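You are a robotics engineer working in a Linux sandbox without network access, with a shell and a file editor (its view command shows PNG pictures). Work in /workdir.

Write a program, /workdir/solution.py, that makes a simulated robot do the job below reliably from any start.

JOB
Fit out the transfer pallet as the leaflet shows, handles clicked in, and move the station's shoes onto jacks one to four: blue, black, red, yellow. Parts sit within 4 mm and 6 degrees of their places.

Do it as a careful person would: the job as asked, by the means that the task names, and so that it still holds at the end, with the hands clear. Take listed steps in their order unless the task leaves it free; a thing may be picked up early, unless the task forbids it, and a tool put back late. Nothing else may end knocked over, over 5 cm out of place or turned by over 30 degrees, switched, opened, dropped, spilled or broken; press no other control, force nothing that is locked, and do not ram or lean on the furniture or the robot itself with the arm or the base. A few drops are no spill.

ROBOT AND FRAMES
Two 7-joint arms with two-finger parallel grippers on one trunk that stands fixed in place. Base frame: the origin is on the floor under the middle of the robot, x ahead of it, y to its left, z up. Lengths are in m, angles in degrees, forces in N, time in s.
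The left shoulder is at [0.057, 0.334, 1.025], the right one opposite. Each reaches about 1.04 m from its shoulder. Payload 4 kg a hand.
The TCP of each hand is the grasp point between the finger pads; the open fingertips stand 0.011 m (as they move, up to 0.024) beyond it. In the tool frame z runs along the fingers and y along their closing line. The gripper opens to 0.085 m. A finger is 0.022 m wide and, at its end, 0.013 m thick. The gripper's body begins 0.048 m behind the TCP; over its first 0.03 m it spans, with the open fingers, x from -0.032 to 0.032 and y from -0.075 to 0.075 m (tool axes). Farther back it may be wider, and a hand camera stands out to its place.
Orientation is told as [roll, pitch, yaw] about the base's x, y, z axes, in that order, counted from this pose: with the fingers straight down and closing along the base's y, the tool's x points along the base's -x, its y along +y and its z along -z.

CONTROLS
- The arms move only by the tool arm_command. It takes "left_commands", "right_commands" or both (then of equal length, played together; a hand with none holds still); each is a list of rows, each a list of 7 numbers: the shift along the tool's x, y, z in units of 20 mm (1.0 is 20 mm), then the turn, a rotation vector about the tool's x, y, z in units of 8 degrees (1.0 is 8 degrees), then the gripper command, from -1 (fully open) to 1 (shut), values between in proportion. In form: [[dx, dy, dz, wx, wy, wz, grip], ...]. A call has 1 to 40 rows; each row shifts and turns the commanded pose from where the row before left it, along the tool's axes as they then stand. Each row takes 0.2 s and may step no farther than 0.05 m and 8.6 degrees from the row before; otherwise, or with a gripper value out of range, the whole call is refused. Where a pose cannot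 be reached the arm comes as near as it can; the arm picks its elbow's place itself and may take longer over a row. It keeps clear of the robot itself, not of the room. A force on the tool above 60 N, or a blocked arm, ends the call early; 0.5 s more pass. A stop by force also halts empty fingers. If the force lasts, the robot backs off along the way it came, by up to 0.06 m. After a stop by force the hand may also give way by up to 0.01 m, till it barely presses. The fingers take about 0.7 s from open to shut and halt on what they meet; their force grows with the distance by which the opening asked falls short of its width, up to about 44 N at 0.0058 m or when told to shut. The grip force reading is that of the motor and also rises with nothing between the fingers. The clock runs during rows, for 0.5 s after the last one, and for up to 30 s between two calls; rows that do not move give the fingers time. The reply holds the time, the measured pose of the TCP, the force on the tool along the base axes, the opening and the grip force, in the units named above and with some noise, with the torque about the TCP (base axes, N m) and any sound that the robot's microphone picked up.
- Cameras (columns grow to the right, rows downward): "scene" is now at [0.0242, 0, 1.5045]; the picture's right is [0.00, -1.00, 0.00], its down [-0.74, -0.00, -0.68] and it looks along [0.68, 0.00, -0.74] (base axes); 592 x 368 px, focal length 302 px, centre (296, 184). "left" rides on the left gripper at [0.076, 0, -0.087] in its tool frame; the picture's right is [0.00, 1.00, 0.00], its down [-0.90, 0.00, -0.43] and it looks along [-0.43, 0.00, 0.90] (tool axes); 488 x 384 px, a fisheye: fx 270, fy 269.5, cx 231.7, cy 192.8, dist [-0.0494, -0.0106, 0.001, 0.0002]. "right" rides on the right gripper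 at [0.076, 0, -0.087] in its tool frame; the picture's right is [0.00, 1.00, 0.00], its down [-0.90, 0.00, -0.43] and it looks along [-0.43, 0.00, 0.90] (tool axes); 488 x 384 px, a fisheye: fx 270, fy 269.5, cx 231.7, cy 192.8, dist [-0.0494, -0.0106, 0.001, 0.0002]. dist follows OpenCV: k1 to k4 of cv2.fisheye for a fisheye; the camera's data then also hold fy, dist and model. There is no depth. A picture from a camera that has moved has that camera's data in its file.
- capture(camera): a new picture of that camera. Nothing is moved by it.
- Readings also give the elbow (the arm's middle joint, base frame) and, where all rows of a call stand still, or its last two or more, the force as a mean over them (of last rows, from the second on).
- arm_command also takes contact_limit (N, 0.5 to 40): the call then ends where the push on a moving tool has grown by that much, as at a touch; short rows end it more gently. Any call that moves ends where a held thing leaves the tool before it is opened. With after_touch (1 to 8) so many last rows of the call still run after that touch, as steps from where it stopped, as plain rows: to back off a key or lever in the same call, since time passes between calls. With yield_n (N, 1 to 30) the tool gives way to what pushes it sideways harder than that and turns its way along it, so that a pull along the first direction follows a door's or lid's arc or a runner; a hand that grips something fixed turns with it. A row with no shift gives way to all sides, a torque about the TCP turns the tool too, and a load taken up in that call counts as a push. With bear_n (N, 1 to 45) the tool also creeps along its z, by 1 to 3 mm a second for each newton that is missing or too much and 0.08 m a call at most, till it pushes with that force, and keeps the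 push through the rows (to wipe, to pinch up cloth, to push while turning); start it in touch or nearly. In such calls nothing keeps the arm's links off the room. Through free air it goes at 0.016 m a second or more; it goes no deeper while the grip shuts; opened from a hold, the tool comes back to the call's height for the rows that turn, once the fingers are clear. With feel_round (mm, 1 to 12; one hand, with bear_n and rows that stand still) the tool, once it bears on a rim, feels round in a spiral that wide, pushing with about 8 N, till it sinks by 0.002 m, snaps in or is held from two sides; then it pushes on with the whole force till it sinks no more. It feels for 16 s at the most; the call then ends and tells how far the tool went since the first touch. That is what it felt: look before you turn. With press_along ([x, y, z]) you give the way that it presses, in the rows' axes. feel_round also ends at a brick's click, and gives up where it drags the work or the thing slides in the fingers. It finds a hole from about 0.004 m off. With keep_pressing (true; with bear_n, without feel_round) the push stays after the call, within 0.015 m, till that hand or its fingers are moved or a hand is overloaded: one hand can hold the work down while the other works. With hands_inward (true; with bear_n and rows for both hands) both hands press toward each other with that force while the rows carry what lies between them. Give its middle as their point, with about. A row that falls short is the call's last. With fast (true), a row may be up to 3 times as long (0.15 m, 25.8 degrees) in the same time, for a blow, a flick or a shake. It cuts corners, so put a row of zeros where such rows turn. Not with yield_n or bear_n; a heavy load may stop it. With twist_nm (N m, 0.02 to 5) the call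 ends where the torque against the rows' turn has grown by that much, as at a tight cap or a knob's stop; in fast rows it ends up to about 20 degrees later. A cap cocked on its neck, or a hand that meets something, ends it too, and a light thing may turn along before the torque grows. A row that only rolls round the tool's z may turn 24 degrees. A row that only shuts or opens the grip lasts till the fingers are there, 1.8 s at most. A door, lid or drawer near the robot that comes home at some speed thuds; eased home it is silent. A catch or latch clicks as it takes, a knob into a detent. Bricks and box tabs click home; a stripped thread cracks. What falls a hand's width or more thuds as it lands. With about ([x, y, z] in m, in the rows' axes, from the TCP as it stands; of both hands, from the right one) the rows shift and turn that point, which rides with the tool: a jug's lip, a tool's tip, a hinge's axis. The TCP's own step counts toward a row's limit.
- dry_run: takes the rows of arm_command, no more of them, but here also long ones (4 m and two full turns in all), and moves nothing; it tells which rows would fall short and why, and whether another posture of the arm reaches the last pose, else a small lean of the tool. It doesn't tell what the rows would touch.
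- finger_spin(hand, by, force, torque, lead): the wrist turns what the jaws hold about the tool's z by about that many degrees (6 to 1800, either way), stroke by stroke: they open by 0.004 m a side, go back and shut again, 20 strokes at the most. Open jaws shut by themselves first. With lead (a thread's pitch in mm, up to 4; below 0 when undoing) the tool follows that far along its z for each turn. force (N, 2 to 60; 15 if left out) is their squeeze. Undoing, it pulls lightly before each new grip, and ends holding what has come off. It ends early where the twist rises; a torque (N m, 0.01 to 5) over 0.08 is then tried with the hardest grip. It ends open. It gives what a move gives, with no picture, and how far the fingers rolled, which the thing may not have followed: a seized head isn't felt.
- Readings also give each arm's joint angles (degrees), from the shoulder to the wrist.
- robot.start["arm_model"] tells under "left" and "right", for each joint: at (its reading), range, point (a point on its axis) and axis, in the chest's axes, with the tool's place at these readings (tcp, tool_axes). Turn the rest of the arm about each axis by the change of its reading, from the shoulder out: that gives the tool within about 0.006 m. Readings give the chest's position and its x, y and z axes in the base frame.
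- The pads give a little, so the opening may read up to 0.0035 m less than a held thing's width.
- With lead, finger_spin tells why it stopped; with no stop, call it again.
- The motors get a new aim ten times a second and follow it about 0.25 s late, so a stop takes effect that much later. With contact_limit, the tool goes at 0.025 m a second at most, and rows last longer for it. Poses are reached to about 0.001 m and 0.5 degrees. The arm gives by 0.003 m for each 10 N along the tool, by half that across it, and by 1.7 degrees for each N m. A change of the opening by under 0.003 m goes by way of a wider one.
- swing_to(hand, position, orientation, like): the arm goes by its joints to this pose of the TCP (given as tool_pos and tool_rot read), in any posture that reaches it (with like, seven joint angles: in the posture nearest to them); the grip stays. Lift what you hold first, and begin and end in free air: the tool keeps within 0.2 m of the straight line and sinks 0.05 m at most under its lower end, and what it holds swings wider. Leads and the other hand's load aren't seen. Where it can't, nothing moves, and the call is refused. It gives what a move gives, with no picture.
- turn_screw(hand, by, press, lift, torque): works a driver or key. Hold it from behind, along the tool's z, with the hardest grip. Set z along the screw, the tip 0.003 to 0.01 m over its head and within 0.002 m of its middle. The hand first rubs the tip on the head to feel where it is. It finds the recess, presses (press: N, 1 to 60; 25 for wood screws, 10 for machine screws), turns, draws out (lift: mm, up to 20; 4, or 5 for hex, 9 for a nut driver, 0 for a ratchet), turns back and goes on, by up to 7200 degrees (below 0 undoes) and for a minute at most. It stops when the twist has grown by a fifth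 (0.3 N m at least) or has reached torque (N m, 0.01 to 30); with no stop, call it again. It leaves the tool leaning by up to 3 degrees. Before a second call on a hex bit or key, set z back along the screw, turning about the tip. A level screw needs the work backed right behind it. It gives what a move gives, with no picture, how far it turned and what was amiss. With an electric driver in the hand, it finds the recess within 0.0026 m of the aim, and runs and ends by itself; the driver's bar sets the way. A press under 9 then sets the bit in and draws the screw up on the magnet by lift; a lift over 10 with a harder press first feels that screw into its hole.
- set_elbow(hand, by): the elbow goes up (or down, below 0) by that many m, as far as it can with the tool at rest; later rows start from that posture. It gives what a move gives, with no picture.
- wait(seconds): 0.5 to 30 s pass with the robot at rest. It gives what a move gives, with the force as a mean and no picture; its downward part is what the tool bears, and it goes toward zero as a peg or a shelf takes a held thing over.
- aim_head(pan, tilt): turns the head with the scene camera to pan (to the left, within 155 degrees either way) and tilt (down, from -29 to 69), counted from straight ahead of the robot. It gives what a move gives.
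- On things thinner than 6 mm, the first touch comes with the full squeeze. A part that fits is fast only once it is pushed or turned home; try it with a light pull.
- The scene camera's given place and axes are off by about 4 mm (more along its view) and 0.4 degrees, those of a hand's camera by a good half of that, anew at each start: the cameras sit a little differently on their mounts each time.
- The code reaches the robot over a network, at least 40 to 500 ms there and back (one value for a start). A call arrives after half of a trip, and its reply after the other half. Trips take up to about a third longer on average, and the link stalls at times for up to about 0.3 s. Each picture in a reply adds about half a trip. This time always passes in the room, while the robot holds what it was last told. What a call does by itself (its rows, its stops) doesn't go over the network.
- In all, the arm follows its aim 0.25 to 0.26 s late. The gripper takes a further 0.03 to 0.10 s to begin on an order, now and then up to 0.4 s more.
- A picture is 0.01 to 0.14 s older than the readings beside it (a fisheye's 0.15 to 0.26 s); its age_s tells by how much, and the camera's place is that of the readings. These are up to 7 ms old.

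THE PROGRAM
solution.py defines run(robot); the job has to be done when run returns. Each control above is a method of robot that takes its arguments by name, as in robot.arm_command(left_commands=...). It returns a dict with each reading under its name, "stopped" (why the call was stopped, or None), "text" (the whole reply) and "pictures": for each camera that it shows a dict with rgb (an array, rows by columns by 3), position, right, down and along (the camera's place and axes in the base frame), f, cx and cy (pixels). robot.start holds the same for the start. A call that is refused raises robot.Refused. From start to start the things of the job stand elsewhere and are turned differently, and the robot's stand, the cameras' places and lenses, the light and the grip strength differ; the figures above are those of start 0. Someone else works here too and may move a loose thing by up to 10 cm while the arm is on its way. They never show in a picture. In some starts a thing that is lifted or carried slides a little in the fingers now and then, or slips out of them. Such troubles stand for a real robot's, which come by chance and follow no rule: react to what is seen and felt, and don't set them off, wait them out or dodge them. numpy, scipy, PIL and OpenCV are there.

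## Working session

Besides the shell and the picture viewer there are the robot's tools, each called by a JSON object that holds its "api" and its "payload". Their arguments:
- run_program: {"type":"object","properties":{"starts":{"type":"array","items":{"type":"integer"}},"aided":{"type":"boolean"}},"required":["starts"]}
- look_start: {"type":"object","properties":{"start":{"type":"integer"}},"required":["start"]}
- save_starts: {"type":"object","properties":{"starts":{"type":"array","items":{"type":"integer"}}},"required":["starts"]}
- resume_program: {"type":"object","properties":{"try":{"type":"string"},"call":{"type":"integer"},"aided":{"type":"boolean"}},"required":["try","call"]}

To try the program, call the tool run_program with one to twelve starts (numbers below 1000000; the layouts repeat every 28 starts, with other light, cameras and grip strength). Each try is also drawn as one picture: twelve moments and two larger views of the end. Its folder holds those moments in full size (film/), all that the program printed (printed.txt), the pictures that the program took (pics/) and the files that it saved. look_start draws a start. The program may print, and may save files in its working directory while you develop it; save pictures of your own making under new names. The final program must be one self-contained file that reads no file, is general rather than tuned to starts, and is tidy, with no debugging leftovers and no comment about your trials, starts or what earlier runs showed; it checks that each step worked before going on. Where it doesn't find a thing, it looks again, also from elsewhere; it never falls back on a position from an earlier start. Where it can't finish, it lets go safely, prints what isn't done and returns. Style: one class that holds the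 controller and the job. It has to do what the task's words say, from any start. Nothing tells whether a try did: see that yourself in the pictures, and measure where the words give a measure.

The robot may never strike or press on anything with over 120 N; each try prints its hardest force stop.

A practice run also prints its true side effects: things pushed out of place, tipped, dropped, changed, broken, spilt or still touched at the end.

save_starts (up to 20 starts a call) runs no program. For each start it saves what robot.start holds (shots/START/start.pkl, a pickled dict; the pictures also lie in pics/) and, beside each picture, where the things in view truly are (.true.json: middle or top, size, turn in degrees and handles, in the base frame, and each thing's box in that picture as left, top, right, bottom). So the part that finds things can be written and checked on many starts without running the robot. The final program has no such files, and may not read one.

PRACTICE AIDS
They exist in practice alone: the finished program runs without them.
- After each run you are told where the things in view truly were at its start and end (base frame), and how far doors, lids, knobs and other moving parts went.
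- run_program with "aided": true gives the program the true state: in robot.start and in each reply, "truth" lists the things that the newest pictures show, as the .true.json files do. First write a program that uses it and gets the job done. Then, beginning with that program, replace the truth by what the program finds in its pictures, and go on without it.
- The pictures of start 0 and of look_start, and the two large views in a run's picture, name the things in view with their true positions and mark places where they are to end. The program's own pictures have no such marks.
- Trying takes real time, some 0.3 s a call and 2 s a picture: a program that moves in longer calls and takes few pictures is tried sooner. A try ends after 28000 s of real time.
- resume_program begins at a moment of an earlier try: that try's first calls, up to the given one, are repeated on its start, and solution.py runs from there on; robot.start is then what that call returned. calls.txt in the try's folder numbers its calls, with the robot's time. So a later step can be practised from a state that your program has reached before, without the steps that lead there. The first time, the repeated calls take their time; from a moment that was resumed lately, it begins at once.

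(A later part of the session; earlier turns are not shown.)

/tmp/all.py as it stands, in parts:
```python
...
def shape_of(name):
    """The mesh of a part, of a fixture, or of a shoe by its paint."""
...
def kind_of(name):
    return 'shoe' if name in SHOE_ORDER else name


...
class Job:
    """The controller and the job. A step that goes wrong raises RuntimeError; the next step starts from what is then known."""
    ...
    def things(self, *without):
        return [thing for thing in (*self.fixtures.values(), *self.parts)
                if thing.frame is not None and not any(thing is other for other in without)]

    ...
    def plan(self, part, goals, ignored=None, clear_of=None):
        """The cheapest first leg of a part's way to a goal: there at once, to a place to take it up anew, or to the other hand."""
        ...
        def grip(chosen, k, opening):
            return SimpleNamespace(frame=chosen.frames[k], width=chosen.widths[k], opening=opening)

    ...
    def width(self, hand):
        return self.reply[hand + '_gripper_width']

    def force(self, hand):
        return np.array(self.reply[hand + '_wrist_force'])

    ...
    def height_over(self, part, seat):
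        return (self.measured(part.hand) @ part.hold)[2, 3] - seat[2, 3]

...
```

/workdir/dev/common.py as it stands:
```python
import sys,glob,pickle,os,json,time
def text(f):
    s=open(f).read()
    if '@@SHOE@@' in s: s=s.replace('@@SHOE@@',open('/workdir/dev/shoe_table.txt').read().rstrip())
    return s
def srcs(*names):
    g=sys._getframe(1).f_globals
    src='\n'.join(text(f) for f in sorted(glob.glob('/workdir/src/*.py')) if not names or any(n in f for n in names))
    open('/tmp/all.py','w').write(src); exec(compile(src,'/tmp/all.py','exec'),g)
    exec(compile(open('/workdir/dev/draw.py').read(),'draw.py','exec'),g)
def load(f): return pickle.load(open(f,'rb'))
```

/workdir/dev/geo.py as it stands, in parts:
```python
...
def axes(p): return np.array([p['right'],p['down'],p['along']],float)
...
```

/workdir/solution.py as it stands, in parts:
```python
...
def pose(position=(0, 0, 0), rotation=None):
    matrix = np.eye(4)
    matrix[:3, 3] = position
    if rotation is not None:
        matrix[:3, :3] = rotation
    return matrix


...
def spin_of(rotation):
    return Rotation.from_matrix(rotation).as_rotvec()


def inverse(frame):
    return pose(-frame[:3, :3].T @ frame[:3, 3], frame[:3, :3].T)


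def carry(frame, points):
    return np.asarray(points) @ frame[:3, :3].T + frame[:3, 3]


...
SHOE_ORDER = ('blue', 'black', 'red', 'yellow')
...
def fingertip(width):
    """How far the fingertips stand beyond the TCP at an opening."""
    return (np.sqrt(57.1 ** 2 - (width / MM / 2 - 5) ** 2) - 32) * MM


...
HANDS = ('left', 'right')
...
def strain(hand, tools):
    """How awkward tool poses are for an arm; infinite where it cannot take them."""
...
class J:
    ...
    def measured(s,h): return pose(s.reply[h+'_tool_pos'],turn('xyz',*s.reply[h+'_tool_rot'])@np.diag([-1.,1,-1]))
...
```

```bash
cd /workdir && cat > dev/trace.py <<'EOF'

import pickle, time, base64, zlib, traceback
np.set_printoptions(precision=1, suppress=True, linewidth=220)
LOG = open('log.txt', 'w')
RESUME = None
STOP_AFTER = None


def log(*a):
    LOG.write(' '.join(str(v) for v in a) + '\n'); LOG.flush()


def ypr(f):
    return Rotation.from_matrix(f[:3, :3]).as_euler('ZYX', degrees=True)


def show(f):
    return '%s%s' % (f[:3, 3] * 1000, ypr(f))


def delta(a, b, axes=None):
    R = np.eye(3) if axes is None else axes[:3, :3]
    return '%s%s' % ((b - a)[:3, 3] @ R * 1000, np.degrees(spin_of(b[:3, :3] @ a[:3, :3].T)) @ R)


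class Proxy:
    def __init__(s, robot):
        s.r, s.start, s.Refused, s.n, s.t, s.pic, s.truth = robot, robot.start, robot.Refused, 0, 0, None, None

    def __getattr__(s, name):
        def call(**k):
            s.n += 1
            rep = getattr(s.r, name)(**k)
            s.t = rep.get('t', s.t)
            if name == 'capture':
                s.pic, s.truth = rep['pictures'][k['camera']], rep.get('truth')
            extra = [l for l in rep['text'].split('\n') if l and not l.startswith(('t:', 'left_', 'right_', 'chest', 'head', 'left joints', 'right joints', 'stops so'))]
            if name != 'capture' and extra:
                log('      #%d' % s.n, name, '!', ' / '.join(extra)[:300])
            return rep
        return call


def nameof(shape):
    return next(n for n in ('handle', 'post', 'rest', 'pallet', 'station', 'rack', 'leaflet', 'leather', *SHOE_ORDER) if shape_of(n) is shape)


track0 = track


def track(views, shape, start, errors, axes=None):
    seen = track0(views, shape, start, errors, axes)
    mid = pose(shape.middle)
    log('    track', nameof(shape), 'pic', views[0].number, 'match %.2f like %.2f ag %.2f cov %.2f' % (seen.match, seen.like, seen.agreeing, seen.covered),
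        'tool' if axes is not None else 'base', delta(start @ mid, seen.frame @ mid, axes), truth_of(nameof(shape), seen.frame @ mid))
    pickle.dump((views[0].number, nameof(shape), start, errors, axes, seen.frame, [(nameof(t.shape), t.frame) for t in JOB.things() if t.shape is not shape or t.frame is not start]), TRACKS); TRACKS.flush()
    return seen


def truth_of(name, mid):
    T = [t for t in JOB.robot.truth or [] if kind_of(name) in t['name']]
    if not T:
        return ''
    t = min(T, key=lambda t: np.linalg.norm(mid[:3, 3] - t['centre']))
    return 'vs truth %s yaw %s tilt %s' % ((mid[:3, 3] - t['centre']) * 1000, t['yaw'], t['tilt'])


TRACKS, LOOKS = open('tracks.pkl', 'wb'), open('looks.pkl', 'wb')


def wrap(name, describe=None, result=None, indent=1):
    plain = getattr(Job, name)

    def method(self, *a, **k):
        if describe:
            log('  ' * indent + '#%d t%.0f' % (self.robot.n, self.robot.t), name, describe(self, *a, **k))
        T = time.time()
        try:
            r = plain(self, *a, **k)
        except RuntimeError as e:
            if indent == 0:
                log('  SETBACK', e)
            raise
        if result:
            log('  ' * indent + '#%d' % self.robot.n, name, '->', result(self, r, *a, **k), '(%.0fs)' % (time.time() - T) if time.time() - T > 3 else '')
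        return r
    setattr(Job, name, method)


def tooldesc(hand, tool):
    z = tool[:3, 2]
    return 'tilt %.0f az %.0f str %.1f' % (np.degrees(np.arccos(np.clip(-z[2], -1, 1))), np.degrees(np.arctan2(z[1], z[0])), strain(hand, tool))


def gdesc(g):
    return 'at %s z %s y %s w %.0f o %.0f' % ((carry(g.frame, (0, 0, fingertip(g.width))) * 1000).round(), g.frame[:3, 2], g.frame[:3, 1], g.width * 1000, g.opening * 1000)


def senddesc(s, r, hand, poses, **k):
    return '%s n%d %s %s aim-meas %s F%s w%.1f g%.0f %s' % (hand, len(poses), 'ok' if r else 'STOP', s.aim[hand][:3, 3] * 1000, delta(s.aim[hand], s.measured(hand)), s.force(hand), s.width(hand) * 1000, s.reply[hand + '_grasp_force'], k or '')


def snapshot(s):
    state = {k: v for k, v in vars(s).items() if k not in ('robot', 'reply', 'parts', 'fixtures')}
    state['parts'] = [{k: v for k, v in vars(p).items() if k != 'shape'} for p in s.parts]
    state['fixtures'] = {n: {k: v for k, v in vars(f).items() if k != 'shape'} for n, f in s.fixtures.items()}
    state['inland'] = s.inland.astype(np.float16)
    state['n'] = s.robot.n
    open('state%04d.z' % s.robot.n, 'wb').write(zlib.compress(pickle.dumps(state)))


step0, look0 = Job.step, Job.look


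def step(s):
    snapshot(s)
    if STOP_AFTER and s.robot.n > STOP_AFTER:
        raise KeyboardInterrupt
    return step0(s)


def look(s, camera):
    v = look0(s, camera)
    v.number = s.robot.n
    pickle.dump((v.number, {k: x for k, x in s.robot.pic.items() if k != 'rgb'}, camera, v.frame, v.gain, dict(s.aim), {h: s.width(h) for h in HANDS},
                 {h: s.reply[h + '_elbow'] for h in HANDS}, [(nameof(t.shape), t.frame) for t in s.things()], s.robot.truth, s.bench), LOOKS); LOOKS.flush()
    return v


Job.step, Job.look = step, look
wrap('send', None, senddesc, 3)
wrap('survey', lambda s: '', lambda s, r: '\n' + '\n'.join('     %s %s' % (nameof(t.shape), show(t.frame)) for t in s.things()), 0)
wrap('fetch', lambda s, p, plan: '%s %s cost %.1f ' % (p.name, show(p.frame), plan.cost) + ('%s %s %s' % (plan.hand, gdesc(plan.grip), tooldesc(plan.hand, p.frame @ plan.grip.frame)) if np.isfinite(plan.cost) else ''), None, 0)
wrap('deliver', lambda s, p: p.name, None, 0)
wrap('search', lambda s, p: p.name, lambda s, r, p: ' '.join(q.name for q in s.parts if q.frame is None) + '| ' + (show(p.frame) if p.frame is not None else ''), 0)
wrap('check', lambda s: '', None, 0)
wrap('hand_over', lambda s, p, plan: 'cost %.1f %s' % (plan.cost, gdesc(plan.taking)))
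wrap('set_down', lambda s, p, plan: 'cost %.1f %s %s %s' % (plan.cost, plan.target.base, show(plan.target.frame), tooldesc(p.hand, plan.target.frame @ inverse(p.hold))))
wrap('lower', None, lambda s, r, p, seat, d: '%s over %.1f' % (r, 1000 * s.height_over(p, seat)), 2)
wrap('press_home', None, lambda s, r, p, seat, *a: '%s %s' % (r, delta(seat, p.frame)), 2)
wrap('lose', lambda s, p: '%s %s' % (p.name, show(p.frame) if p.frame is not None else ''), None, 2)
wrap('abandon', lambda s, p: p.name)
refit0 = Job.refit


def refit(s, views, name, errors):
    before = s.fixtures[name].frame
    r = refit0(s, views, name, errors)
    log('    refit', name, r, delta(before, s.fixtures[name].frame))
    return r


Job.refit = refit


def run(robot):
    global JOB
    JOB = j = Job(Proxy(robot))
    if RESUME:
        state = pickle.loads(zlib.decompress(base64.b64decode(RESUME)))
        for p, q in zip(j.parts, state.pop('parts')):
            vars(p).update(q)
        j.fixtures = {n: SimpleNamespace(shape=shape_of(n), **f) for n, f in state.pop('fixtures').items()}
        j.robot.n = state.pop('n')
        vars(j).update(state)
        j.inland = j.inland.astype(np.float32)
        j.reply = robot.start if 'left_tool_pos' in robot.start else j.robot.wait(seconds=0.5)
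    T = time.time()
    try:
        j.run()
    except KeyboardInterrupt:
        pass
    except Exception:
        log(traceback.format_exc())
        raise
    log('END calls %d t %.0f real %.0f cpu %.0f' % (j.robot.n, j.robot.t, time.time() - T, time.process_time()))
EOF
cat > dev/build.py <<'EOF'
"""build.py            final file
build.py trace [resume=runs/X/stateNNNN.z] [stop=N]"""
import sys,glob,base64; sys.path.insert(0,'/workdir/dev')
from common import text
src='\n'.join(text(f) for f in sorted(glob.glob('/workdir/src/*.py')))
for a in sys.argv[1:]:
    if a.startswith('resume='): src=src.replace('RESUME = None','RESUME = %r'%base64.b64encode(open(a[7:],'rb').read()).decode())
    elif a.startswith('stop='): src=src.replace('STOP_AFTER = None','STOP_AFTER = '+a[5:])
    else: src+='\n'+text('/workdir/dev/%s.py'%a)
compile(src,'solution.py','exec')
open('/workdir/solution.py','w').write(src)
EOF
python3 dev/build.py trace stop=260 && wc solution.py
```

```text
 1831 11552 97039 solution.py
```

{"api": "run_program", "payload": {"starts": [2], "aided": true}}

```text
start 2: the program ran to its end; ended at 517 s after 275 calls; force stops 0; side effects: pl handle0 is still touched; picture: runs/011_start2/film.png
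truly, at the start (base frame, m): jack post middle [0.658, 0.333, 0.774], turned 153.0 degrees; toe rest middle [0.633, -0.122, 0.788], turned -29.0 degrees; jack post middle [0.569, 0.284, 0.774], turned 162.0 degrees; toe rest middle [0.523, -0.345, 0.788], turned -69.0 degrees; jack post middle [0.55, 0.117, 0.774], turned -141.0 degrees; toe rest middle [0.633, -0.288, 0.788], turned 166.0 degrees; jack post middle [0.552, -0.102, 0.774], turned 162.0 degrees; toe rest middle [0.548, -0.392, 0.788], turned 60.0 degrees; small lasted shoe middle [0.749, 0.283, 0.771], turned -64.0 degrees; small lasted shoe middle [0.759, 0.131, 0.828], turned 180.0 degrees; small lasted shoe middle [0.759, 0.043, 0.828], turned 180.0 degrees; small lasted shoe middle [0.759, -0.045, 0.828], turned 180.0 degrees; pallet handle middle [0.593, -0.355, 0.774], turned 0.0 degrees; pallet handle middle [0.593, -0.48, 0.774], turned 0.0 degrees; transfer pallet middle [0.76, -0.345, 0.752], turned -90.0 degrees
truly, at the end (base frame, m): jack post middle [0.658, 0.333, 0.774], turned 153.0 degrees; toe rest middle [0.633, -0.122, 0.788], turned -29.0 degrees; jack post middle [0.569, 0.284, 0.774], turned 162.0 degrees; toe rest middle [0.523, -0.345, 0.788], turned -69.0 degrees; jack post middle [0.55, 0.117, 0.774], turned -141.0 degrees; toe rest middle [0.632, 0.261, 0.788], turned -45.0 degrees; jack post middle [0.552, -0.102, 0.774], turned 162.0 degrees; toe rest middle [0.548, -0.392, 0.788], turned 60.0 degrees; small lasted shoe middle [0.759, 0.043, 0.828], turned 180.0 degrees; small lasted shoe middle [0.759, -0.045, 0.828], turned 180.0 degrees; pallet handle middle [0.591, -0.354, 0.814], turned 0.0 degrees; pallet handle middle [0.76, -0.542, 0.782], turned 90.0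 degrees; transfer pallet middle [0.76, -0.345, 0.752], turned -90.0 degrees; leaflet middle [1.014, -0.171, 0.873], turned -98.0 degrees
Setback: something near the handle has moved
Setback: something near the handle has moved
Setback: the handle does not go into its place
```

```bash
cd /workdir && cut -c1-230 runs/011_start2/log.txt | awk 'NR>22' | head -230
```

```text
#54 survey -> 
     pallet [ 760.2 -345.1  763.4][ 0.  0. -0.]
     station [758.4  84.9 745.8][ 0.1 -0.   0. ]
     rack [ 593.4 -147.2  757.2][0. 0. 0.]
     leaflet [ 927.3 -159.2  740.9][-8.  0.  0.]
     handle [ 592.1 -354.6  743.1][90.6  0.   0. ]
     handle [ 593.  -480.7  742.8][89.8 -0.   0. ]
     post [ 551.6 -101.3  738.7][72. -0.  0.]
     post [657.7 333.3 738.4][-116.8   -0.    -0. ]
     post [549.8 117.2 739.2][128.9  -0.   -0. ]
     post [569.2 284.7 739.4][72.1 -0.  -0. ]
     rest [ 547.8 -392.7  740.6][-26.1  -0.    0. ]
     rest [ 522.9 -345.3  740.9][19.5  0.  -0. ]
     rest [ 632.5 -121.6  739.8][60.8  0.  -0. ]
     rest [ 633.4 -287.9  741.1][-105.    0.   -0.]
     blue [818.  129.2 785.3][-0.  0.  0.]
     black [817.6 -46.8 786.1][0. 0. 0.]
     red [763.  352.3 754.1][115.4  11.3 -81.1]
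     yellow [817.2  41.1 785.5][ 0. -0. -0.] (203s)
#54 t103 fetch handle [ 593.  -480.7  742.8][89.8 -0.   0. ] cost 0.4 right at [-5.  0. 36.] z [-0.3  0.  -1. ] y [0. 1. 0.] w 14 o 40 tilt 15 az -90 str 0.4
      #55 send -> left n28 ok [ 420.  580. 1080.] aim-meas [-0.9 -2.  -0.1][0.2 0.1 0.1] F[ 0.4  0.8 -0.4] w85.2 g0  (13s)
      #56 send -> right n11 ok [ 593.  -460.7  870.8] aim-meas [ 0.5 -2.4 -1.4][ 0.2  0.3 -0.1] F[-0.4  0.8 -0.4] w85.0 g0  
      #57 send -> right n2 ok [ 593.  -460.7  870.8] aim-meas [-1.1 -3.4 -0.2][0.3 0.3 0. ] F[-0.5  0.3  0.3] w40.4 g0  
    track handle pic 59 match 0.89 like 0.90 ag 0.87 cov 0.75 base [0.1 0.3 0.4][-0.  -0.   0.2] vs truth [ 0.1 -0.4 -0.3] yaw 0.0 tilt 0
      #60 send -> right n1 ok [ 593.  -460.4  871.1] aim-meas [-0.7 -0.7 -1. ][ 0.1 -0.4  0.3] F[-1.   0.7  0.5] w40.4 g0  
      #61 send -> right n15 ok [ 593.1 -478.6  803.5] aim-meas [0.7 0.4 0.7][ 0.1 -0.4  0.3] F[-0.5 -0.3 -0.9] w40.4 g0 {'contact_limit': 6} 
    track handle pic 63 match 0.79 like 0.78 ag 0.80 cov 0.73 base [-0.2  0.8 -1.8][-0.1 -0.   0.4] vs truth [-0.1  0.4 -2.1] yaw 0.0 tilt 0
      #64 send -> right n1 ok [ 592.9 -477.7  801.7] aim-meas [0.6 0.5 1.5][-0.2  0.1 -0.1] F[ 0.  -0.1 -0.2] w40.4 g0 {'contact_limit': 6} 
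      #65 send -> right n2 ok [ 592.9 -477.7  801.7] aim-meas [0.4 0.7 1.2][-0.2  0.3 -0.1] F[ 0.3  0.9 -0.1] w14.1 g32  
      #66 send -> right n7 ok [ 592.9 -477.7  831.7] aim-meas [-0.4  1.5  0.3][-0.2  0.2 -0. ] F[ 0.1  0.3 -0.1] w14.1 g32  
    track handle pic 68 match 0.66 like 0.61 ag 0.70 cov 0.73 tool [0.  0.6 2.4][-0.2 -0.4  0.1] vs truth [-0.3  1.2 -5.4] yaw 0.0 tilt 0
#68 t156 deliver handle
  #68 t156 set_down cost 0.0 pallet [ 760.2 -542.1  749.5][-180.   -0.    0.] tilt 15 az 1 str 0.0
      #69 send -> right n15 ok [ 757.6 -541.5  848. ] aim-meas [ 0.8 -4.6  2. ][-0.3 -0.4 -0.2] F[-0.1  0.  -0.4] w14.1 g32  (4s)
    track handle pic 71 match 0.67 like 0.61 ag 0.73 cov 0.73 tool [-1.1 -0.4 -2.4][ 0.2 -2.8  0. ] vs truth [-1.5 -0.8 -3. ] yaw 90.0 tilt 1
    refit pallet True [-0.3  0.1  0.2][-0.   0.   0.1]
      #72 send -> right n3 ok [ 757.7 -541.8  836.2] aim-meas [-1.   2.6 -0.9][ 0.1  0.1 -0.2] F[-0.4  0.2 -0.9] w14.1 g32  
      #73 send -> right n2 ok [ 757.7 -541.8  828.2] aim-meas [-2.   1.8 -0.6][ 0.2  0.2 -0.1] F[ 0.2 -0.2 -0.8] w14.1 g32  
      #74 arm_command ! stopped in row 7 (right hand): the force on the tool changed by as much as was asked; the commanded pose now lies on the row's line, as far along as the tool got
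      #74 send -> right n15 STOP [ 756.  -539.9  822.7] aim-meas [0. 0. 0.][0. 0. 0.] F[0.6 1.2 0.6] w14.1 g32 {'contact_limit': 4} 
    #74 lower -> False over 12.5 
      #75 send -> right n6 ok [ 756.  -539.9  848.7] aim-meas [ 1.2 -0.3  0.6][0. 0. 0.] F[-0.1 -0.4 -0.5] w14.1 g32  
    track handle pic 77 match 0.67 like 0.61 ag 0.73 cov 0.73 tool [-0.1  0.1 -0.2][-0.2 -0.3 -0.1] vs truth [-1.7  0.2 -3.3] yaw 90.0 tilt 3
    refit pallet True [-0.3  0.2 -0.8][ 0.  -0.  -0.1]
      #78 send -> right n3 ok [ 757.1 -541.6  835.2] aim-meas [-0.1 -0.7 -1.9][ 0.4 -0.   0.6] F[ 0.7  1.3 -1.3] w14.1 g32  
      #79 send -> right n2 ok [ 757.1 -541.6  827.2] aim-meas [ 1.9 -1.1  0.6][ 0.4 -0.   0.6] F[ 0.6  0.2 -1.2] w14.1 g32  
      #80 arm_command ! stopped in row 7 (right hand): the force on the tool changed by as much as was asked; the commanded pose now lies on the row's line, as far along as the tool got
      #80 send -> right n15 STOP [ 757.6 -542.7  824.1] aim-meas [0. 0. 0.][0. 0. 0.] F[-0.1  0.   0. ] w14.1 g32 {'contact_limit': 4} 
    #80 lower -> False over 14.9 
      #81 send -> right n2 ok [ 759.1 -541.6  827.2] aim-meas [-0.7  0.8 -0.2][-0.1  0.2 -0. ] F[-0.3 -0.6 -1. ] w14.1 g32  
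      #82 arm_command ! stopped in row 6 (right hand): the force on the tool changed by as much as was asked; the commanded pose now lies on the row's line, as far along as the tool got
      #82 send -> right n15 STOP [ 758.9 -540.   824.1] aim-meas [0. 0. 0.][0. 0. 0.] F[ 0.8 -0.5  0.4] w14.1 g32 {'contact_limit': 4} 
    #82 lower -> False over 14.9 
      #83 send -> right n2 ok [ 758.1 -539.9  827.2] aim-meas [-0.7  0.8  0.4][-0.2 -0.1 -0. ] F[-0.8 -0.3 -0.2] w14.1 g32  
      #84 arm_command ! stopped in row 6 (right hand): the force on the tool changed by as much as was asked; the commanded pose now lies on the row's line, as far along as the tool got
      #84 send -> right n15 STOP [ 758.1 -540.2  823.3] aim-meas [0. 0. 0.][0. 0. 0.] F[0.1 0.4 0.8] w14.1 g32 {'contact_limit': 4} 
    #84 lower -> False over 14.1 
      #85 send -> right n2 ok [ 756.1 -539.9  827.2] aim-meas [-0.1  1.4 -0.8][-0.2 -0.1 -0. ] F[-0.5  0.2 -0.3] w14.1 g32  
      #86 arm_command ! stopped in row 7 (right hand): the force on the tool changed by as much as was asked; the commanded pose now lies on the row's line, as far along as the tool got
      #86 send -> right n15 STOP [ 755.9 -540.   823.6] aim-meas [0. 0. 0.][0. 0. 0.] F[ 0.3 -0.5  1.1] w14.1 g32 {'contact_limit': 4} 
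    #86 lower -> False over 14.4 
      #87 send -> right n2 ok [ 755.1 -541.6  827.2] aim-meas [-1.2 -0.6 -0.1][ 0.4 -0.2 -0. ] F[-0.2 -0.6 -1. ] w14.1 g32  
      #88 arm_command ! stopped in row 15 (right hand): the force on the tool changed by as much as was asked; the commanded pose now lies on the row's line, as far along as the tool got
      #88 send -> right n15 STOP [ 753.2 -543.   810.1] aim-meas [0. 0. 0.][0. 0. 0.] F[ 0.  -1.   0.7] w14.1 g31 {'contact_limit': 4} 
    #88 lower -> True over 0.9 
      #90 send -> right n1 ok [ 752.9 -544.4  810.8] aim-meas [ 0.5  0.7 -0.4][ 0.1 -0.1 -0.1] F[-0.1  0.6 -1.3] w14.1 g32  
      #92 arm_command ! stopped in row 7 (right hand): the force on the tool changed by as much as was asked; the commanded pose now lies on the row's line, as far along as the tool got
      #92 send -> right n7 STOP [ 754.5 -543.7  810.5] aim-meas [0. 0. 0.][0. 0. 0.] F[0.  1.1 1. ] w14.1 g32 {'contact_limit': 8} (5s)
      #94 send -> right n1 ok [ 754.4 -543.8  811.3] aim-meas [ 0.1  0.2 -0.8][0. 0. 0.] F[0.  0.  0.1] w14.1 g32  
      #96 send -> right n1 ok [ 753.9 -544.3  811.8] aim-meas [ 0.3  0.8 -1.1][ 0.1 -0.3 -0.1] F[0.3 0.5 1. ] w14.1 g32  
      #98 send -> right n1 ok [ 754.5 -544.3  812.5] aim-meas [-0.2  0.6 -1.9][ 0.2 -0.2 -0. ] F[ 1.9  2.2 -2.1] w14.1 g32  
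      #99 arm_command ! heard: snap / stopped in row 12 (right hand): the force on the tool changed by as much as was asked; the commanded pose now lies on the row's line, as far along as the tool got
      #99 send -> right n12 STOP [ 756.8 -542.8  807.1] aim-meas [0. 0. 0.][0. 0. 0.] F[ 2.4  2.  -0.7] w14.1 g32 {'contact_limit': 16} 
      #101 send -> right n1 ok [ 758.3 -542.4  808.1] aim-meas [-1.6 -0.4 -1. ][ 0.1 -0.1 -0.1] F[ 0.1  2.2 -0.7] w14.1 g32  
      #103 send -> right n1 ok [ 758.3 -541.9  808.5] aim-meas [-1.6 -0.9 -1.4][ 0.1 -0.1 -0.1] F[ 2.5  1.3 -1.6] w14.1 g32  
      #104 wait ! heard: pop
      #105 send -> right n1 ok [ 757.4 -542.8  808.2] aim-meas [-0.2  0.1  0.2][ 0.4 -0.3 -0.2] F[1.8 2.  0.7] w14.1 g32  
      #106 send -> right n1 ok [ 757.4 -542.8  810.2] aim-meas [-0.4  0.2 -1.7][ 0.3 -0.4 -0.1] F[ 1.9  1.2 -1. ] w14.1 g32  
      #108 send -> right n1 ok [ 757.4 -542.8  808.2] aim-meas [-0.5  0.3  0.7][ 0.3 -0.4 -0.1] F[ 2.1  1.9 -0.3] w14.1 g32  
    track handle pic 110 match 0.65 like 0.59 ag 0.70 cov 0.73 tool [-0.4 -0.1 -0.4][ 0.1 -1.9  0. ] vs truth [-0.5 -0.4 -3.4] yaw 90.0 tilt 1
    #110 press_home -> True [-1.9 -0.2  0.3][ 0.7  1.7 -0. ] (24s)
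      #111 send -> right n2 ok [ 756.5 -542.6  809.3] aim-meas [-2.4 -1.5 -1.5][-0.5 -0.   0. ] F[ 0.3  0.  -0.7] w43.6 g0  
      #112 send -> right n8 ok [ 733.9 -543.5  875.5] aim-meas [-3.   0.4 -1.1][-0.4 -0.   0.1] F[ 0.5 -0.1 -0.1] w43.6 g0  
#114 t217 fetch rest [ 633.4 -287.9  741.1][-105.    0.   -0.] cost 5.3 right at [ 9. -0. 76.] z [ 0.5  0.  -0.9] y [ 0. -1.  0.] w 30 o 56 tilt 30 az -105 str 0.7
      #115 send -> right n17 ok [ 643.2 -251.1  899.1] aim-meas [ 3.6 -0.4  1.3][-0.1  0.2 -0.2] F[-0.1  0.   0.4] w43.6 g0  (7s)
      #116 send -> right n2 ok [ 643.2 -251.1  899.1] aim-meas [ 3.7 -0.7  1.3][-0.1  0.1 -0. ] F[0.  0.3 0.6] w56.6 g0  
    track rest pic 118 match 0.79 like 0.99 ag 0.59 cov 0.20 base [ 0.1 -0.1 -1.1][-0.1  0.  -0. ] vs truth [0.4 0.  0.5] yaw 166.0 tilt 0
      #119 send -> right n1 ok [ 643.4 -250.9  897.9] aim-meas [-0.4 -1.2  0.7][ 0.1  0.1 -0. ] F[0.4 0.  0.3] w56.6 g0  
      #120 send -> right n14 ok [ 634.3 -284.8  837.4] aim-meas [-0.8  0.3 -0.1][ 0.1  0.2 -0.1] F[ 0.3 -0.2 -0.2] w56.6 g0 {'contact_limit': 6} 
    track rest pic 122 match 0.80 like 0.99 ag 0.62 cov 0.20 base [-0.5  1.2 -2.2][ 0.1 -0.   1.5] vs truth [-0.1  1.3 -1.7] yaw 166.0 tilt 0
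      #123 send -> right n1 ok [ 633.7 -283.7  835.1] aim-meas [-0.4 -1.7  1. ][ 0.1 -0.3 -0.1] F[0.2 0.5 1.3] w56.6 g0 {'contact_limit': 6} 
      #124 send -> right n2 ok [ 633.7 -283.7  835.1] aim-meas [ 0.5 -0.  -0.6][ 0.1 -0.2 -0.2] F[1.3 0.4 0.7] w29.6 g31  
      #125 send -> right n7 ok [ 633.7 -283.7  865.1] aim-meas [-1.  -0.6 -1.5][ 0.2 -0.4 -0.2] F[ 0.4 -0.1 -0.4] w29.6 g31  
    track rest pic 127 match 0.79 like 0.99 ag 0.59 cov 0.20 tool [-1.9  0.1  2.7][-0.2  0.3  0.3] vs truth [-0.1  1.8 -5.8] yaw 166.0 tilt 0
#127 t258 deliver rest
  #127 t258 set_down cost 4.4 None [630.  260.  739.4][45.  0.  0.] tilt 30 az 45 str 0.1
      #128 send -> right n27 ok [628.1 258.3 862.1] aim-meas [-2.4  0.5  3.4][0.4 0.4 0.2] F[-0.2 -0.3  0.5] w29.6 g31  (13s)
    track rest pic 130 match 0.77 like 0.99 ag 0.55 cov 0.20 tool [-0.3 -0.1  0.4][ 0.1 -0.   0.2] vs truth [-0.6 -1.1 -6.1] yaw -45.0 tilt 1
      #131 send -> right n3 ok [628.1 258.4 852.6] aim-meas [ 1.5 -0.2  0. ][-0.2 -0.4 -0.2] F[ 0.2 -0.4 -0.1] w29.6 g32  
      #132 send -> right n2 ok [628.1 258.4 844.6] aim-meas [-0.2  0.   1.1][-0.2 -0.3 -0.1] F[ 0.2  0.3 -0.5] w29.6 g31  
      #133 send -> right n6 ok [628.1 258.4 836.6] aim-meas [ 0.6  1.1 -0.5][-0.2 -0.3 -0.1] F[-0.3  0.  -0.3] w29.6 g31 {'contact_limit': 2.5} 
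    #133 lower -> True over -4.5 
    track rest pic 136 match 0.78 like 0.99 ag 0.57 cov 0.20 tool [-0.1  0.1  0.2][-0.1  0.1 -0. ] vs truth [-0.2 -1.1 -7.3] yaw -45.0 tilt 0
    #136 press_home -> True [ 1.2  0.6 -4.2][-0.3 -0.5 -0.1] 
      #137 send -> right n2 ok [628.5 259.5 836.5] aim-meas [ 0.3 -0.1 -0.2][ 0.  0. -0.] F[0.5 0.2 0.1] w56.3 g0  
      #138 send -> right n8 ok [603.6 235.1 897.3] aim-meas [-0.9 -0.9 -1.5][ 0.  0. -0.] F[-0.3 -0.3  0.4] w56.3 g0  
#140 t293 fetch handle [ 592.1 -354.6  743.1][90.6  0.   0. ] cost 5.8 left at [20.  0. 51.] z [-0.7  0.  -0.7] y [0. 1. 0.] w 14 o 40 tilt 45 az -89 str 0.4
      #141 send -> right n27 ok [ 420. -580. 1080.] aim-meas [ 2.1 -1.5  0.6][0.5 0.2 0.2] F[ 0.6  0.6 -0.5] w56.3 g0  (3s)
      #142 send -> left n28 ok [ 591.2 -267.5  861.7] aim-meas [-1.3  0.  -3.7][0.1 0.3 0.1] F[-0.7 -0.1  0. ] w85.2 g0  
      #143 send -> left n2 ok [ 591.2 -267.5  861.7] aim-meas [-1.2  0.2 -3.6][0.1 0.3 0.1] F[-0.2 -0.7 -0.2] w40.7 g0  
    track handle pic 145 match 0.86 like 0.85 ag 0.87 cov 0.82 base [ 1.1 -0.7 -1.5][ 0.   0.  -0.6] vs truth [ 0.2 -0.3 -1.9] yaw 0.0 tilt 0
      #146 send -> left n1 ok [ 593.2 -268.3  860.3] aim-meas [ 0.  -0.5 -0.3][ 0.2 -0.3 -0.1] F[-0.1 -0.3  0.4] w40.7 g0  
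      #147 send -> left n15 ok [ 593.2 -317.7  810.7] aim-meas [ 1.7 -2.6 -0.9][ 0.3 -0.3 -0.1] F[-0.9 -0.2 -0.4] w40.7 g0 {'contact_limit': 6} 
    track handle pic 149 match 0.80 like 0.72 ag 0.87 cov 0.86 base [0.3 0.  0.2][-0.1  0.   0.1] vs truth [ 0.5 -0.3 -1.7] yaw 0.0 tilt 0
      #150 send -> left n1 ok [ 593.4 -317.6  810.9] aim-meas [-0.5 -0.6  0.6][-0.1  0.3 -0.1] F[-0.5  0.4  0.3] w40.7 g0 {'contact_limit': 6} 
      #151 send -> left n2 ok [ 593.4 -317.6  810.9] aim-meas [-0.5 -0.8  0.8][-0.1  0.3 -0.1] F[-1.1 -0.8  0.2] w14.1 g31  
      #152 send -> left n7 ok [ 593.4 -317.6  840.9] aim-meas [-0.1 -0.2 -0.9][-0.   0.3 -0.2] F[ 0.2  0.3 -0.5] w14.1 g32  
    track handle pic 154 match 0.73 like 0.62 ag 0.85 cov 0.84 tool [-0.5 -0.2  1.6][ 0.1  3.3 -0.3] vs truth [ 0.6 -1.  -3.8] yaw 1.0 tilt 0
#154 t322 deliver handle
  #154 t322 set_down cost 49.5 None [ 593.5 -355.3  741.8][90.2  0.1  0. ] tilt 42 az -90 str 0.6
      #155 send -> left n3 ok [ 593.3 -319.3  854.5] aim-meas [-1.4 -1.7  0.7][ 0.  -0.1  0.4] F[-0.1  0.3 -0.2] w14.1 g32  
    track handle pic 157 match 0.69 like 0.59 ag 0.79 cov 0.88 tool [-0.   0.4  0.3][ 0.1  0.6 -0.7] vs truth [-0.9 -1.7 -4. ] yaw 1.0 tilt 3
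      #158 send -> left n2 ok [ 593.8 -319.6  845.2] aim-meas [-0.5  1.2 -0.1][-0.3 -0.2  0.2] F[ 1.1 -1.  -1.3] w14.1 g32  
      #159 send -> left n2 ok [ 593.8 -319.6  837.2] aim-meas [ 1.5  1.  -1. ][-0.3 -0.3  0.3] F[0.7 0.2 0.1] w14.1 g32  
      #160 arm_command ! stopped in row 12 (left hand): the force on the tool changed by as much as was asked; the commanded pose now lies on the row's line, as far along as the tool got
      #160 send -> left n18 STOP [ 595.9 -319.7  824.2] aim-meas [0. 0. 0.][0. 0. 0.] F[-0.1 -1.   1.5] w14.1 g31 {'contact_limit': 4} 
    #160 lower -> True over 9.2 
      #162 send -> left n1 ok [ 595.5 -319.2  824.8] aim-meas [-1.1  1.   0.6][ 0.2 -0.1 -0. ] F[ 0.2 -0.4  0.2] w14.1 g31  
      #164 send -> left n1 ok [ 595.  -318.3  825.5] aim-meas [-1.7  1.4  1.9][ 0.4 -0.1 -0.1] F[-0.5 -0.2 -0.4] w14.1 g32  
      #166 send -> left n1 ok [ 594.4 -318.2  825.9] aim-meas [-2.6  0.3 -0.3][ 0.4 -0.1 -0.1] F[ 0.2  0.  -2. ] w14.1 g32  
    track handle pic 168 match 0.75 like 0.73 ag 0.77 cov 0.66 tool [ 0.3 -0.  -0.1][0.  0.3 0.2] vs truth [-0.9 -2.4 -4.5] yaw 0.0 tilt 4
    #168 press_home -> False [-1.2  1.8 11.2][-0.3 -0.5  0.1] (7s)
      #169 send -> left n7 ok [ 592.  -317.5  856.1] aim-meas [ 1.2  0.3 -0.8][ 0.2 -0.1 -0.1] F[1.  0.4 0.4] w14.1 g32  
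    track handle pic 171 match 0.67 like 0.58 ag 0.77 cov 0.88 tool [-0.1 -0.  -0.4][ 0.  -0.9  0.1] vs truth [ 0.  -1.3 -4.3] yaw 0.0 tilt 4
      #172 send -> left n2 ok [ 593.8 -319.3  844.3] aim-meas [ 1.1 -1.1  0.3][-0.   0.1  0. ] F[ 0.   0.3 -0.4] w14.1 g33  
      #173 send -> left n2 ok [ 593.8 -319.3  836.3] aim-meas [-0.5 -0.4  1.2][-0.1  0.1  0. ] F[-0.2 -0.7 -0.4] w14.1 g31  
      #174 arm_command ! stopped in row 18 (left hand): the force on the tool changed by as much as was asked; the commanded pose now lies on the row's line, as far along as the tool got
      #174 send -> left n18 STOP [ 593.9 -319.4  814.6] aim-meas [0. 0. 0.][0. 0. 0.] F[-0.6 -0.6  0.7] w14.1 g32 {'contact_limit': 4} 
    #174 lower -> True over 0.9 (3s)
      #176 send -> left n1 ok [ 593.6 -320.9  814.9] aim-meas [0.2 1.3 0. ][ 0.5  0.1 -0.3] F[-0.3 -1.1  1.2] w14.1 g32  
      #178 send -> left n1 ok [ 593.3 -321.4  815.6] aim-meas [ 0.8 -1.3 -1. ][ 0.6 -0.2  0.1] F[-0.3  0.6  0.6] w14.1 g32  
    track handle pic 181 match 0.71 like 0.62 ag 0.79 cov 0.85 tool [0.2 0.  0.1][-0.   0.3  0.1] vs truth [ 0.3 -1.3 -3.5] yaw 0.0 tilt 3
    #181 press_home -> True [-0.4 -3.4  1.2][-0.7  0.3 -0.3] (5s)
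      #182 send -> left n2 ok [ 593.9 -321.9  815.2] aim-meas [ 0.1 -0.9 -0.5][ 0.  -0.   0.2] F[ 0.4  0.4 -0.3] w44.0 g0  
      #183 send -> left n8 ok [ 594.5 -275.1  867.2] aim-meas [-0.8 -0.1 -1.2][ 0.  -0.   0.2] F[-0.6  0.1 -0.6] w44.0 g0  
#185 t361 fetch handle [ 593.5 -355.3  741.8][90.2  0.1  0. ] cost 5.7 left at [15.  0. 46.] z [-0.7  0.  -0.7] y [0. 1. 0.] w 14 o 40 tilt 45 az -90 str 0.5
      #186 send -> left n4 ok [ 593.3 -273.   855.4] aim-meas [-1.5  0.8  1.1][ 0.3 -0.1 -0. ] F[0.  0.4 0.5] w44.0 g0  
      #187 send -> left n2 ok [ 593.3 -273.   855.4] aim-meas [-1.7  0.6  0.9][ 0.3 -0.1 -0. ] F[ 0.  -0.7 -0.7] w39.8 g0  
    #189 t368 lose rest [ 522.9 -345.3  740.9][19.5  0.  -0. ]
      #190 send -> left n7 ok [ 591.1 -223.4  905.9] aim-meas [ 0.1 -0.7  1.1][-0.   0.1 -0.1] F[ 0.3 -0.2  1. ] w39.8 g0  
  SETBACK something near the handle has moved
#190 t370 search rest
      #191 send -> left n26 ok [ 420.  580. 1080.] aim-meas [ 3.3  0.3 -1.5][-0.1  0.3 -0.2] F[ 0.1  0.4 -1.1] w39.8 g0  
      #192 send -> right n20 ok [ 508.7 -341.6  926.8] aim-meas [0.6 1.2 2.4][0.1 0.  0.2] F[ 0.2 -0.2 -0.4] w56.3 g0  
      #193 send -> right n2 ok [ 508.7 -341.6  926.8] aim-meas [0.5 1.  2.5][0.3 0.5 0.3] F[ 0.2  0.  -0.4] w85.3 g0  
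      #196 send -> right n19 ok [ 516.6 -473.   931.7] aim-meas [ 0.1  0.7 -1.8][ 0.1 -0.5  0.3] F[ 0.2  0.6 -0.4] w85.3 g0  
      #199 send -> right n9 ok [ 522.5 -337.4  927.4] aim-meas [-0.4  0.7  0.2][-0.   0.2  0. ] F[ 0.4  0.2 -0.2] w85.3 g0  
      #202 send -> right n17 ok [ 499.2 -344.3  925.6] aim-meas [ 1.8 -0.8  0.8][-0.3  0.1 -0.3] F[-0.6  0.1  0. ] w85.3 g0  
#206 search -> | [ 523.4 -344.5  739.3][-159.4    0.     0. ] (20s)
#206 t400 fetch handle [ 593.5 -355.3  741.8][90.2  0.1  0. ] cost 5.9 left at [20.  0. 51.] z [-0.7  0.  -0.7] y [0. 1. 0.] w 14 o 40 tilt 45 az -90 str 0.5
      #207 send -> right n14 ok [ 420. -580. 1080.] aim-meas [ 0.   0.  -3.3][ 0.4 -0.1  0.1] F[ 0.1 -0.4 -0.8] w85.3 g0  
      #208 send -> left n29 ok [ 593.3 -268.1  860.3] aim-meas [ 1.6 -2.2 -1.8][-0.  -0.   0.1] F[-0.1  0.7 -1.3] w39.8 g0  
    #210 t418 lose rest [ 523.4 -344.5  739.3][-159.4    0.     0. ]
      #211 send -> left n7 ok [ 595.6 -220.1  908.8] aim-meas [-0.5 -0.3  1.5][-0.1 -0.  -0. ] F[-0.3  0.1  0. ] w39.8 g0  
  SETBACK something near the handle has moved
#211 t420 search rest
      #212 send -> left n26 ok [ 420.  580. 1080.] aim-meas [-1.9  0.6  1. ][-0.  -0.1 -0.1] F[-0.1  0.   0.8] w39.8 g0  
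      #213 send -> right n15 ok [ 489.6 -315.1  918.6] aim-meas [-0.1  0.2  1.1][ 0.  -0.1  0.3] F[-1.   0.5  0.6] w85.3 g0  
      #216 send -> right n15 ok [ 513.  -379.5  921.1] aim-meas [-1.2 -0.4  0.3][ 0.4  0.  -0.2] F[ 0.4 -0.2 -0.1] w85.3 g0  
      #219 send -> right n8 ok [ 525.6 -308.3  921.2] aim-meas [ 0.4 -0.7 -0.5][ 0.1  0.2 -0.3] F[0.5 0.  0.6] w85.3 g0  
      #222 send -> right n16 ok [ 508.7 -351.   925.1] aim-meas [0.4 1.1 0.7][-0.1 -0.1  0. ] F[ 0.6  0.1 -1.2] w85.3 g0  
#226 search -> | [ 523.4 -345.   740.6][-159.9   -0.     0. ] (15s)
#226 t446 fetch handle [ 593.5 -355.3  741.8][90.2  0.1  0. ] cost 5.7 left at [15.  0. 46.] z [-0.7  0.  -0.7] y [0. 1. 0.] w 14 o 40 tilt 45 az -90 str 0.5
      #227 send -> right n12 ok [ 420. -580. 1080.] aim-meas [-0.7 -0.8 -0.1][ 0.2 -0.  -0. ] F[ 0.6 -0.4  0.1] w85.3 g0  
      #228 send -> left n29 ok [ 593.3 -273.   855.4] aim-meas [-1.6  1.3  0.1][-0.   0.1 -0. ] F[-0.4 -0.2 -0.1] w39.8 g0  
    track handle pic 230 match 0.86 like 0.85 ag 0.88 cov 0.82 base [-0.4 -0.6 -0.1][-0.  -0.  -0.1] vs truth [ 0.1  0.1 -1.7] yaw 0.0 tilt 0
      #231 send -> left n1 ok [ 593.  -273.7  855.3] aim-meas [ 0.1 -0.7  1.8][-0.  -0.  -0.4] F[-0.3  0.6 -0.6] w39.8 g0  
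      #232 send -> left n15 ok [ 593.  -323.2  805.9] aim-meas [-0.1  0.6 -0.2][-0.   0.1 -0.5] F[-0.2 -0.4  1.1] w39.8 g0 {'contact_limit': 6} 
    track handle pic 234 match 0.81 like 0.74 ag 0.87 cov 0.85 base [ 0.1  0.4 -0.7][-0.1 -0.   0. ] vs truth [ 0.2  0.5 -2.4] yaw 0.0 tilt 0
      #235 send -> left n1 ok [ 593.1 -322.7  805.2] aim-meas [-0.3 -0.9  2.8][0.  0.1 0.2] F[ 0.4  0.1 -0.1] w39.8 g0 {'contact_limit': 6} 
      #236 send -> left n2 ok [ 593.1 -322.7  805.2] aim-meas [-0.3 -1.5  1.2][0.  0.1 0.2] F[0.1 0.3 0.3] w13.9 g32  
      #237 send -> left n7 ok [ 593.1 -322.7  835.2] aim-meas [-0.7 -2.3  1.8][ 0.1 -0.   0.2] F[ 0.2 -0.2 -0.8] w13.9 g32  
    track handle pic 239 match 0.80 like 0.76 ag 0.84 cov 0.66 tool [-1.4 -2.   3.5][1.9 5.4 3. ] vs truth [ 2.  -2.8 -4. ] yaw 0.0 tilt 0
#239 t471 deliver handle
  #239 t471 set_down cost 51.7 None [ 593.2 -355.5  741.1][90.1  0.1  0. ] tilt 40 az -93 str 1.0
      #240 send -> left n3 ok [ 593.1 -324.9  851.8] aim-meas [-0.3  0.7 -0.1][ 0.1 -0.1  0.1] F[ 0.4  0.1 -1.2] w13.9 g32  
    track handle pic 242 match 0.66 like 0.56 ag 0.77 cov 0.84 tool [ 0.3  0.2 -1.3][ 0.4 -1.7 -0.3] vs truth [ 1.5 -1.5 -3.5] yaw 1.0 tilt 6
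      #243 send -> left n2 ok [ 593.4 -324.3  839.7] aim-meas [-1.  -0.5  1.2][ 0.1  0.1 -0.2] F[-0.6  0.6 -0.8] w13.9 g32  
      #244 send -> left n2 ok [ 593.4 -324.3  831.7] aim-meas [ 0.9 -0.7  0.2][ 0.  -0.1  0.1] F[ 1.4  0.4 -0.7] w13.9 g32  
      #245 arm_command ! stopped in row 12 (left hand): the force on the tool changed by as much as was asked; the commanded pose now lies on the row's line, as far along as the tool got
      #245 send -> left n18 STOP [ 592.  -324.1  820.4] aim-meas [0. 0. 0.][0. 0. 0.] F[0.  0.2 2.1] w13.9 g32 {'contact_limit': 4} 
    #245 lower -> True over 10.9 (3s)
      #247 send -> left n1 ok [ 592.1 -324.5  821.2] aim-meas [-0.   0.6 -0.7][ 0.2  0.  -0.1] F[-0.5  0.3  1.3] w13.9 g32  
      #249 send -> left n1 ok [ 592.6 -324.7  820.9] aim-meas [ 0.5  0.4 -0.5][ 0.  -0.1 -0. ] F[-0.2 -0.2 -0.7] w13.9 g32  
    track handle pic 252 match 0.71 like 0.58 ag 0.83 cov 0.84 tool [ 0.3 -0.1 -1.1][ 0.7 -1.4  0. ] vs truth [ 1.6 -1.1 -2.9] yaw 0.0 tilt 5
    #252 press_home -> False [ 0.8  1.  12.5][ 1.2 -0.6  0.3] (5s)
      #253 send -> left n7 ok [ 593.7 -324.2  851.1] aim-meas [ 0.2 -1.  -0.1][ 0.1 -0.1  0. ] F[-0.4 -0.6 -0.8] w13.9 g31  
    track handle pic 255 match 0.69 like 0.55 ag 0.82 cov 0.85 tool [ 0.1  0.2 -0.8][-0.3 -1.4 -0.3] vs truth [ 1.8  0.2 -2.2] yaw 0.0 tilt 5
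      #256 send -> left n3 ok [ 593.6 -323.5  836.5] aim-meas [ 1.3 -2.   1.7][0.1 0.2 0. ] F[ 0.2 -0.2 -0.3] w13.9 g32  
      #257 send -> left n2 ok [ 593.6 -323.5  828.5] aim-meas [ 0.2 -0.5  2. ][-0.   0.2  0.1] F[-0.2 -1.  -0.1] w13.9 g32  
      #258 arm_command ! stopped in row 12 (left hand): the force on the tool changed by as much as was asked; the commanded pose now lies on the row's line, as far along as the tool got
      #258 send -> left n18 STOP [ 593.7 -323.9  816.3] aim-meas [0. 0. 0.][0. 0. 0.] F[-0.4  0.   0.3] w13.9 g32 {'contact_limit': 4} 
    #258 lower -> True over 9.9 
      #260 send -> left n1 ok [ 593.5 -323.8  817.1] aim-meas [-0.6 -0.5  0.7][0. 0. 0.] F[-0.4 -1.1  0.9] w13.9 g32  
    track handle pic 263 match 0.71 like 0.57 ag 0.84 cov 0.85 tool [ 0.1 -0.1 -0.4][ 0.2 -0.4  0. ] vs truth [ 2.1 -0.6 -1.6] yaw 0.0 tilt 4
    #263 press_home -> False [-0.1 -0.  11.8][0.3 0.1 0.2] (4s)
      #264 send -> left n7 ok [ 593.5 -323.8  847.8] aim-meas [-0.3  0.3  0.2][ 0.2 -0.1 -0.1] F[-0.5  0.1 -0.6] w13.9 g31  
    track handle pic 266 match 0.73 like 0.64 ag 0.81 cov 0.85 tool [-0.3 -0.4  3.1][ 0.8 -1.1  0.8] vs truth [ 2.  -1.7 -3.2] yaw 0.0 tilt 4
      #267 send -> left n2 ok [ 594.  -320.9  837.7] aim-meas [ 0.8 -0.5  1.1][ 0.3 -0.2  0.1] F[-0.5  0.3 -1.1] w13.9 g32  
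      #268 send -> left n2 ok [ 594.  -320.9  829.7] aim-meas [-0.8 -0.4 -0.2][ 0.3 -0.2  0. ] F[ 0.5  0.6 -0.9] w13.9 g32  
      #269 arm_command ! stopped in row 14 (left hand): the force on the tool changed by as much as was asked; the commanded pose now lies on the row's line, as far along as the tool got
      #269 send -> left n18 STOP [ 594.8 -322.3  818.2] aim-meas [0. 0. 0.][0. 0. 0.] F[ 1.3 -0.9  0.6] w13.9 g32 {'contact_limit': 4} 
    #269 lower -> True over 10.3 (4s)
      #271 send -> left n1 ok [ 595.2 -322.3  818.8] aim-meas [-0.6  0.2 -0.4][0. 0. 0.] F[-0.2  0.6 -0.5] w13.9 g32  
    track handle pic 274 match 0.71 like 0.58 ag 0.83 cov 0.86 tool [ 0.2  0.3 -2.6][-0.6  1.5 -0.7] vs truth [ 1.3 -0.8 -2.3] yaw 0.0 tilt 5
    #274 press_home -> False [-0.2  0.1 11.1][-1.1  0.7  0.1] (4s)
      #275 send -> left n7 ok [ 594.2 -322.2  847. ] aim-meas [-0.   0.4 -0.5][ 0.  -0.   0.1] F[-0.3 -1.3 -1. ] w13.9 g32  
  SETBACK the handle does not go into its place
END calls 275 t 517 real 520 cpu 191
```

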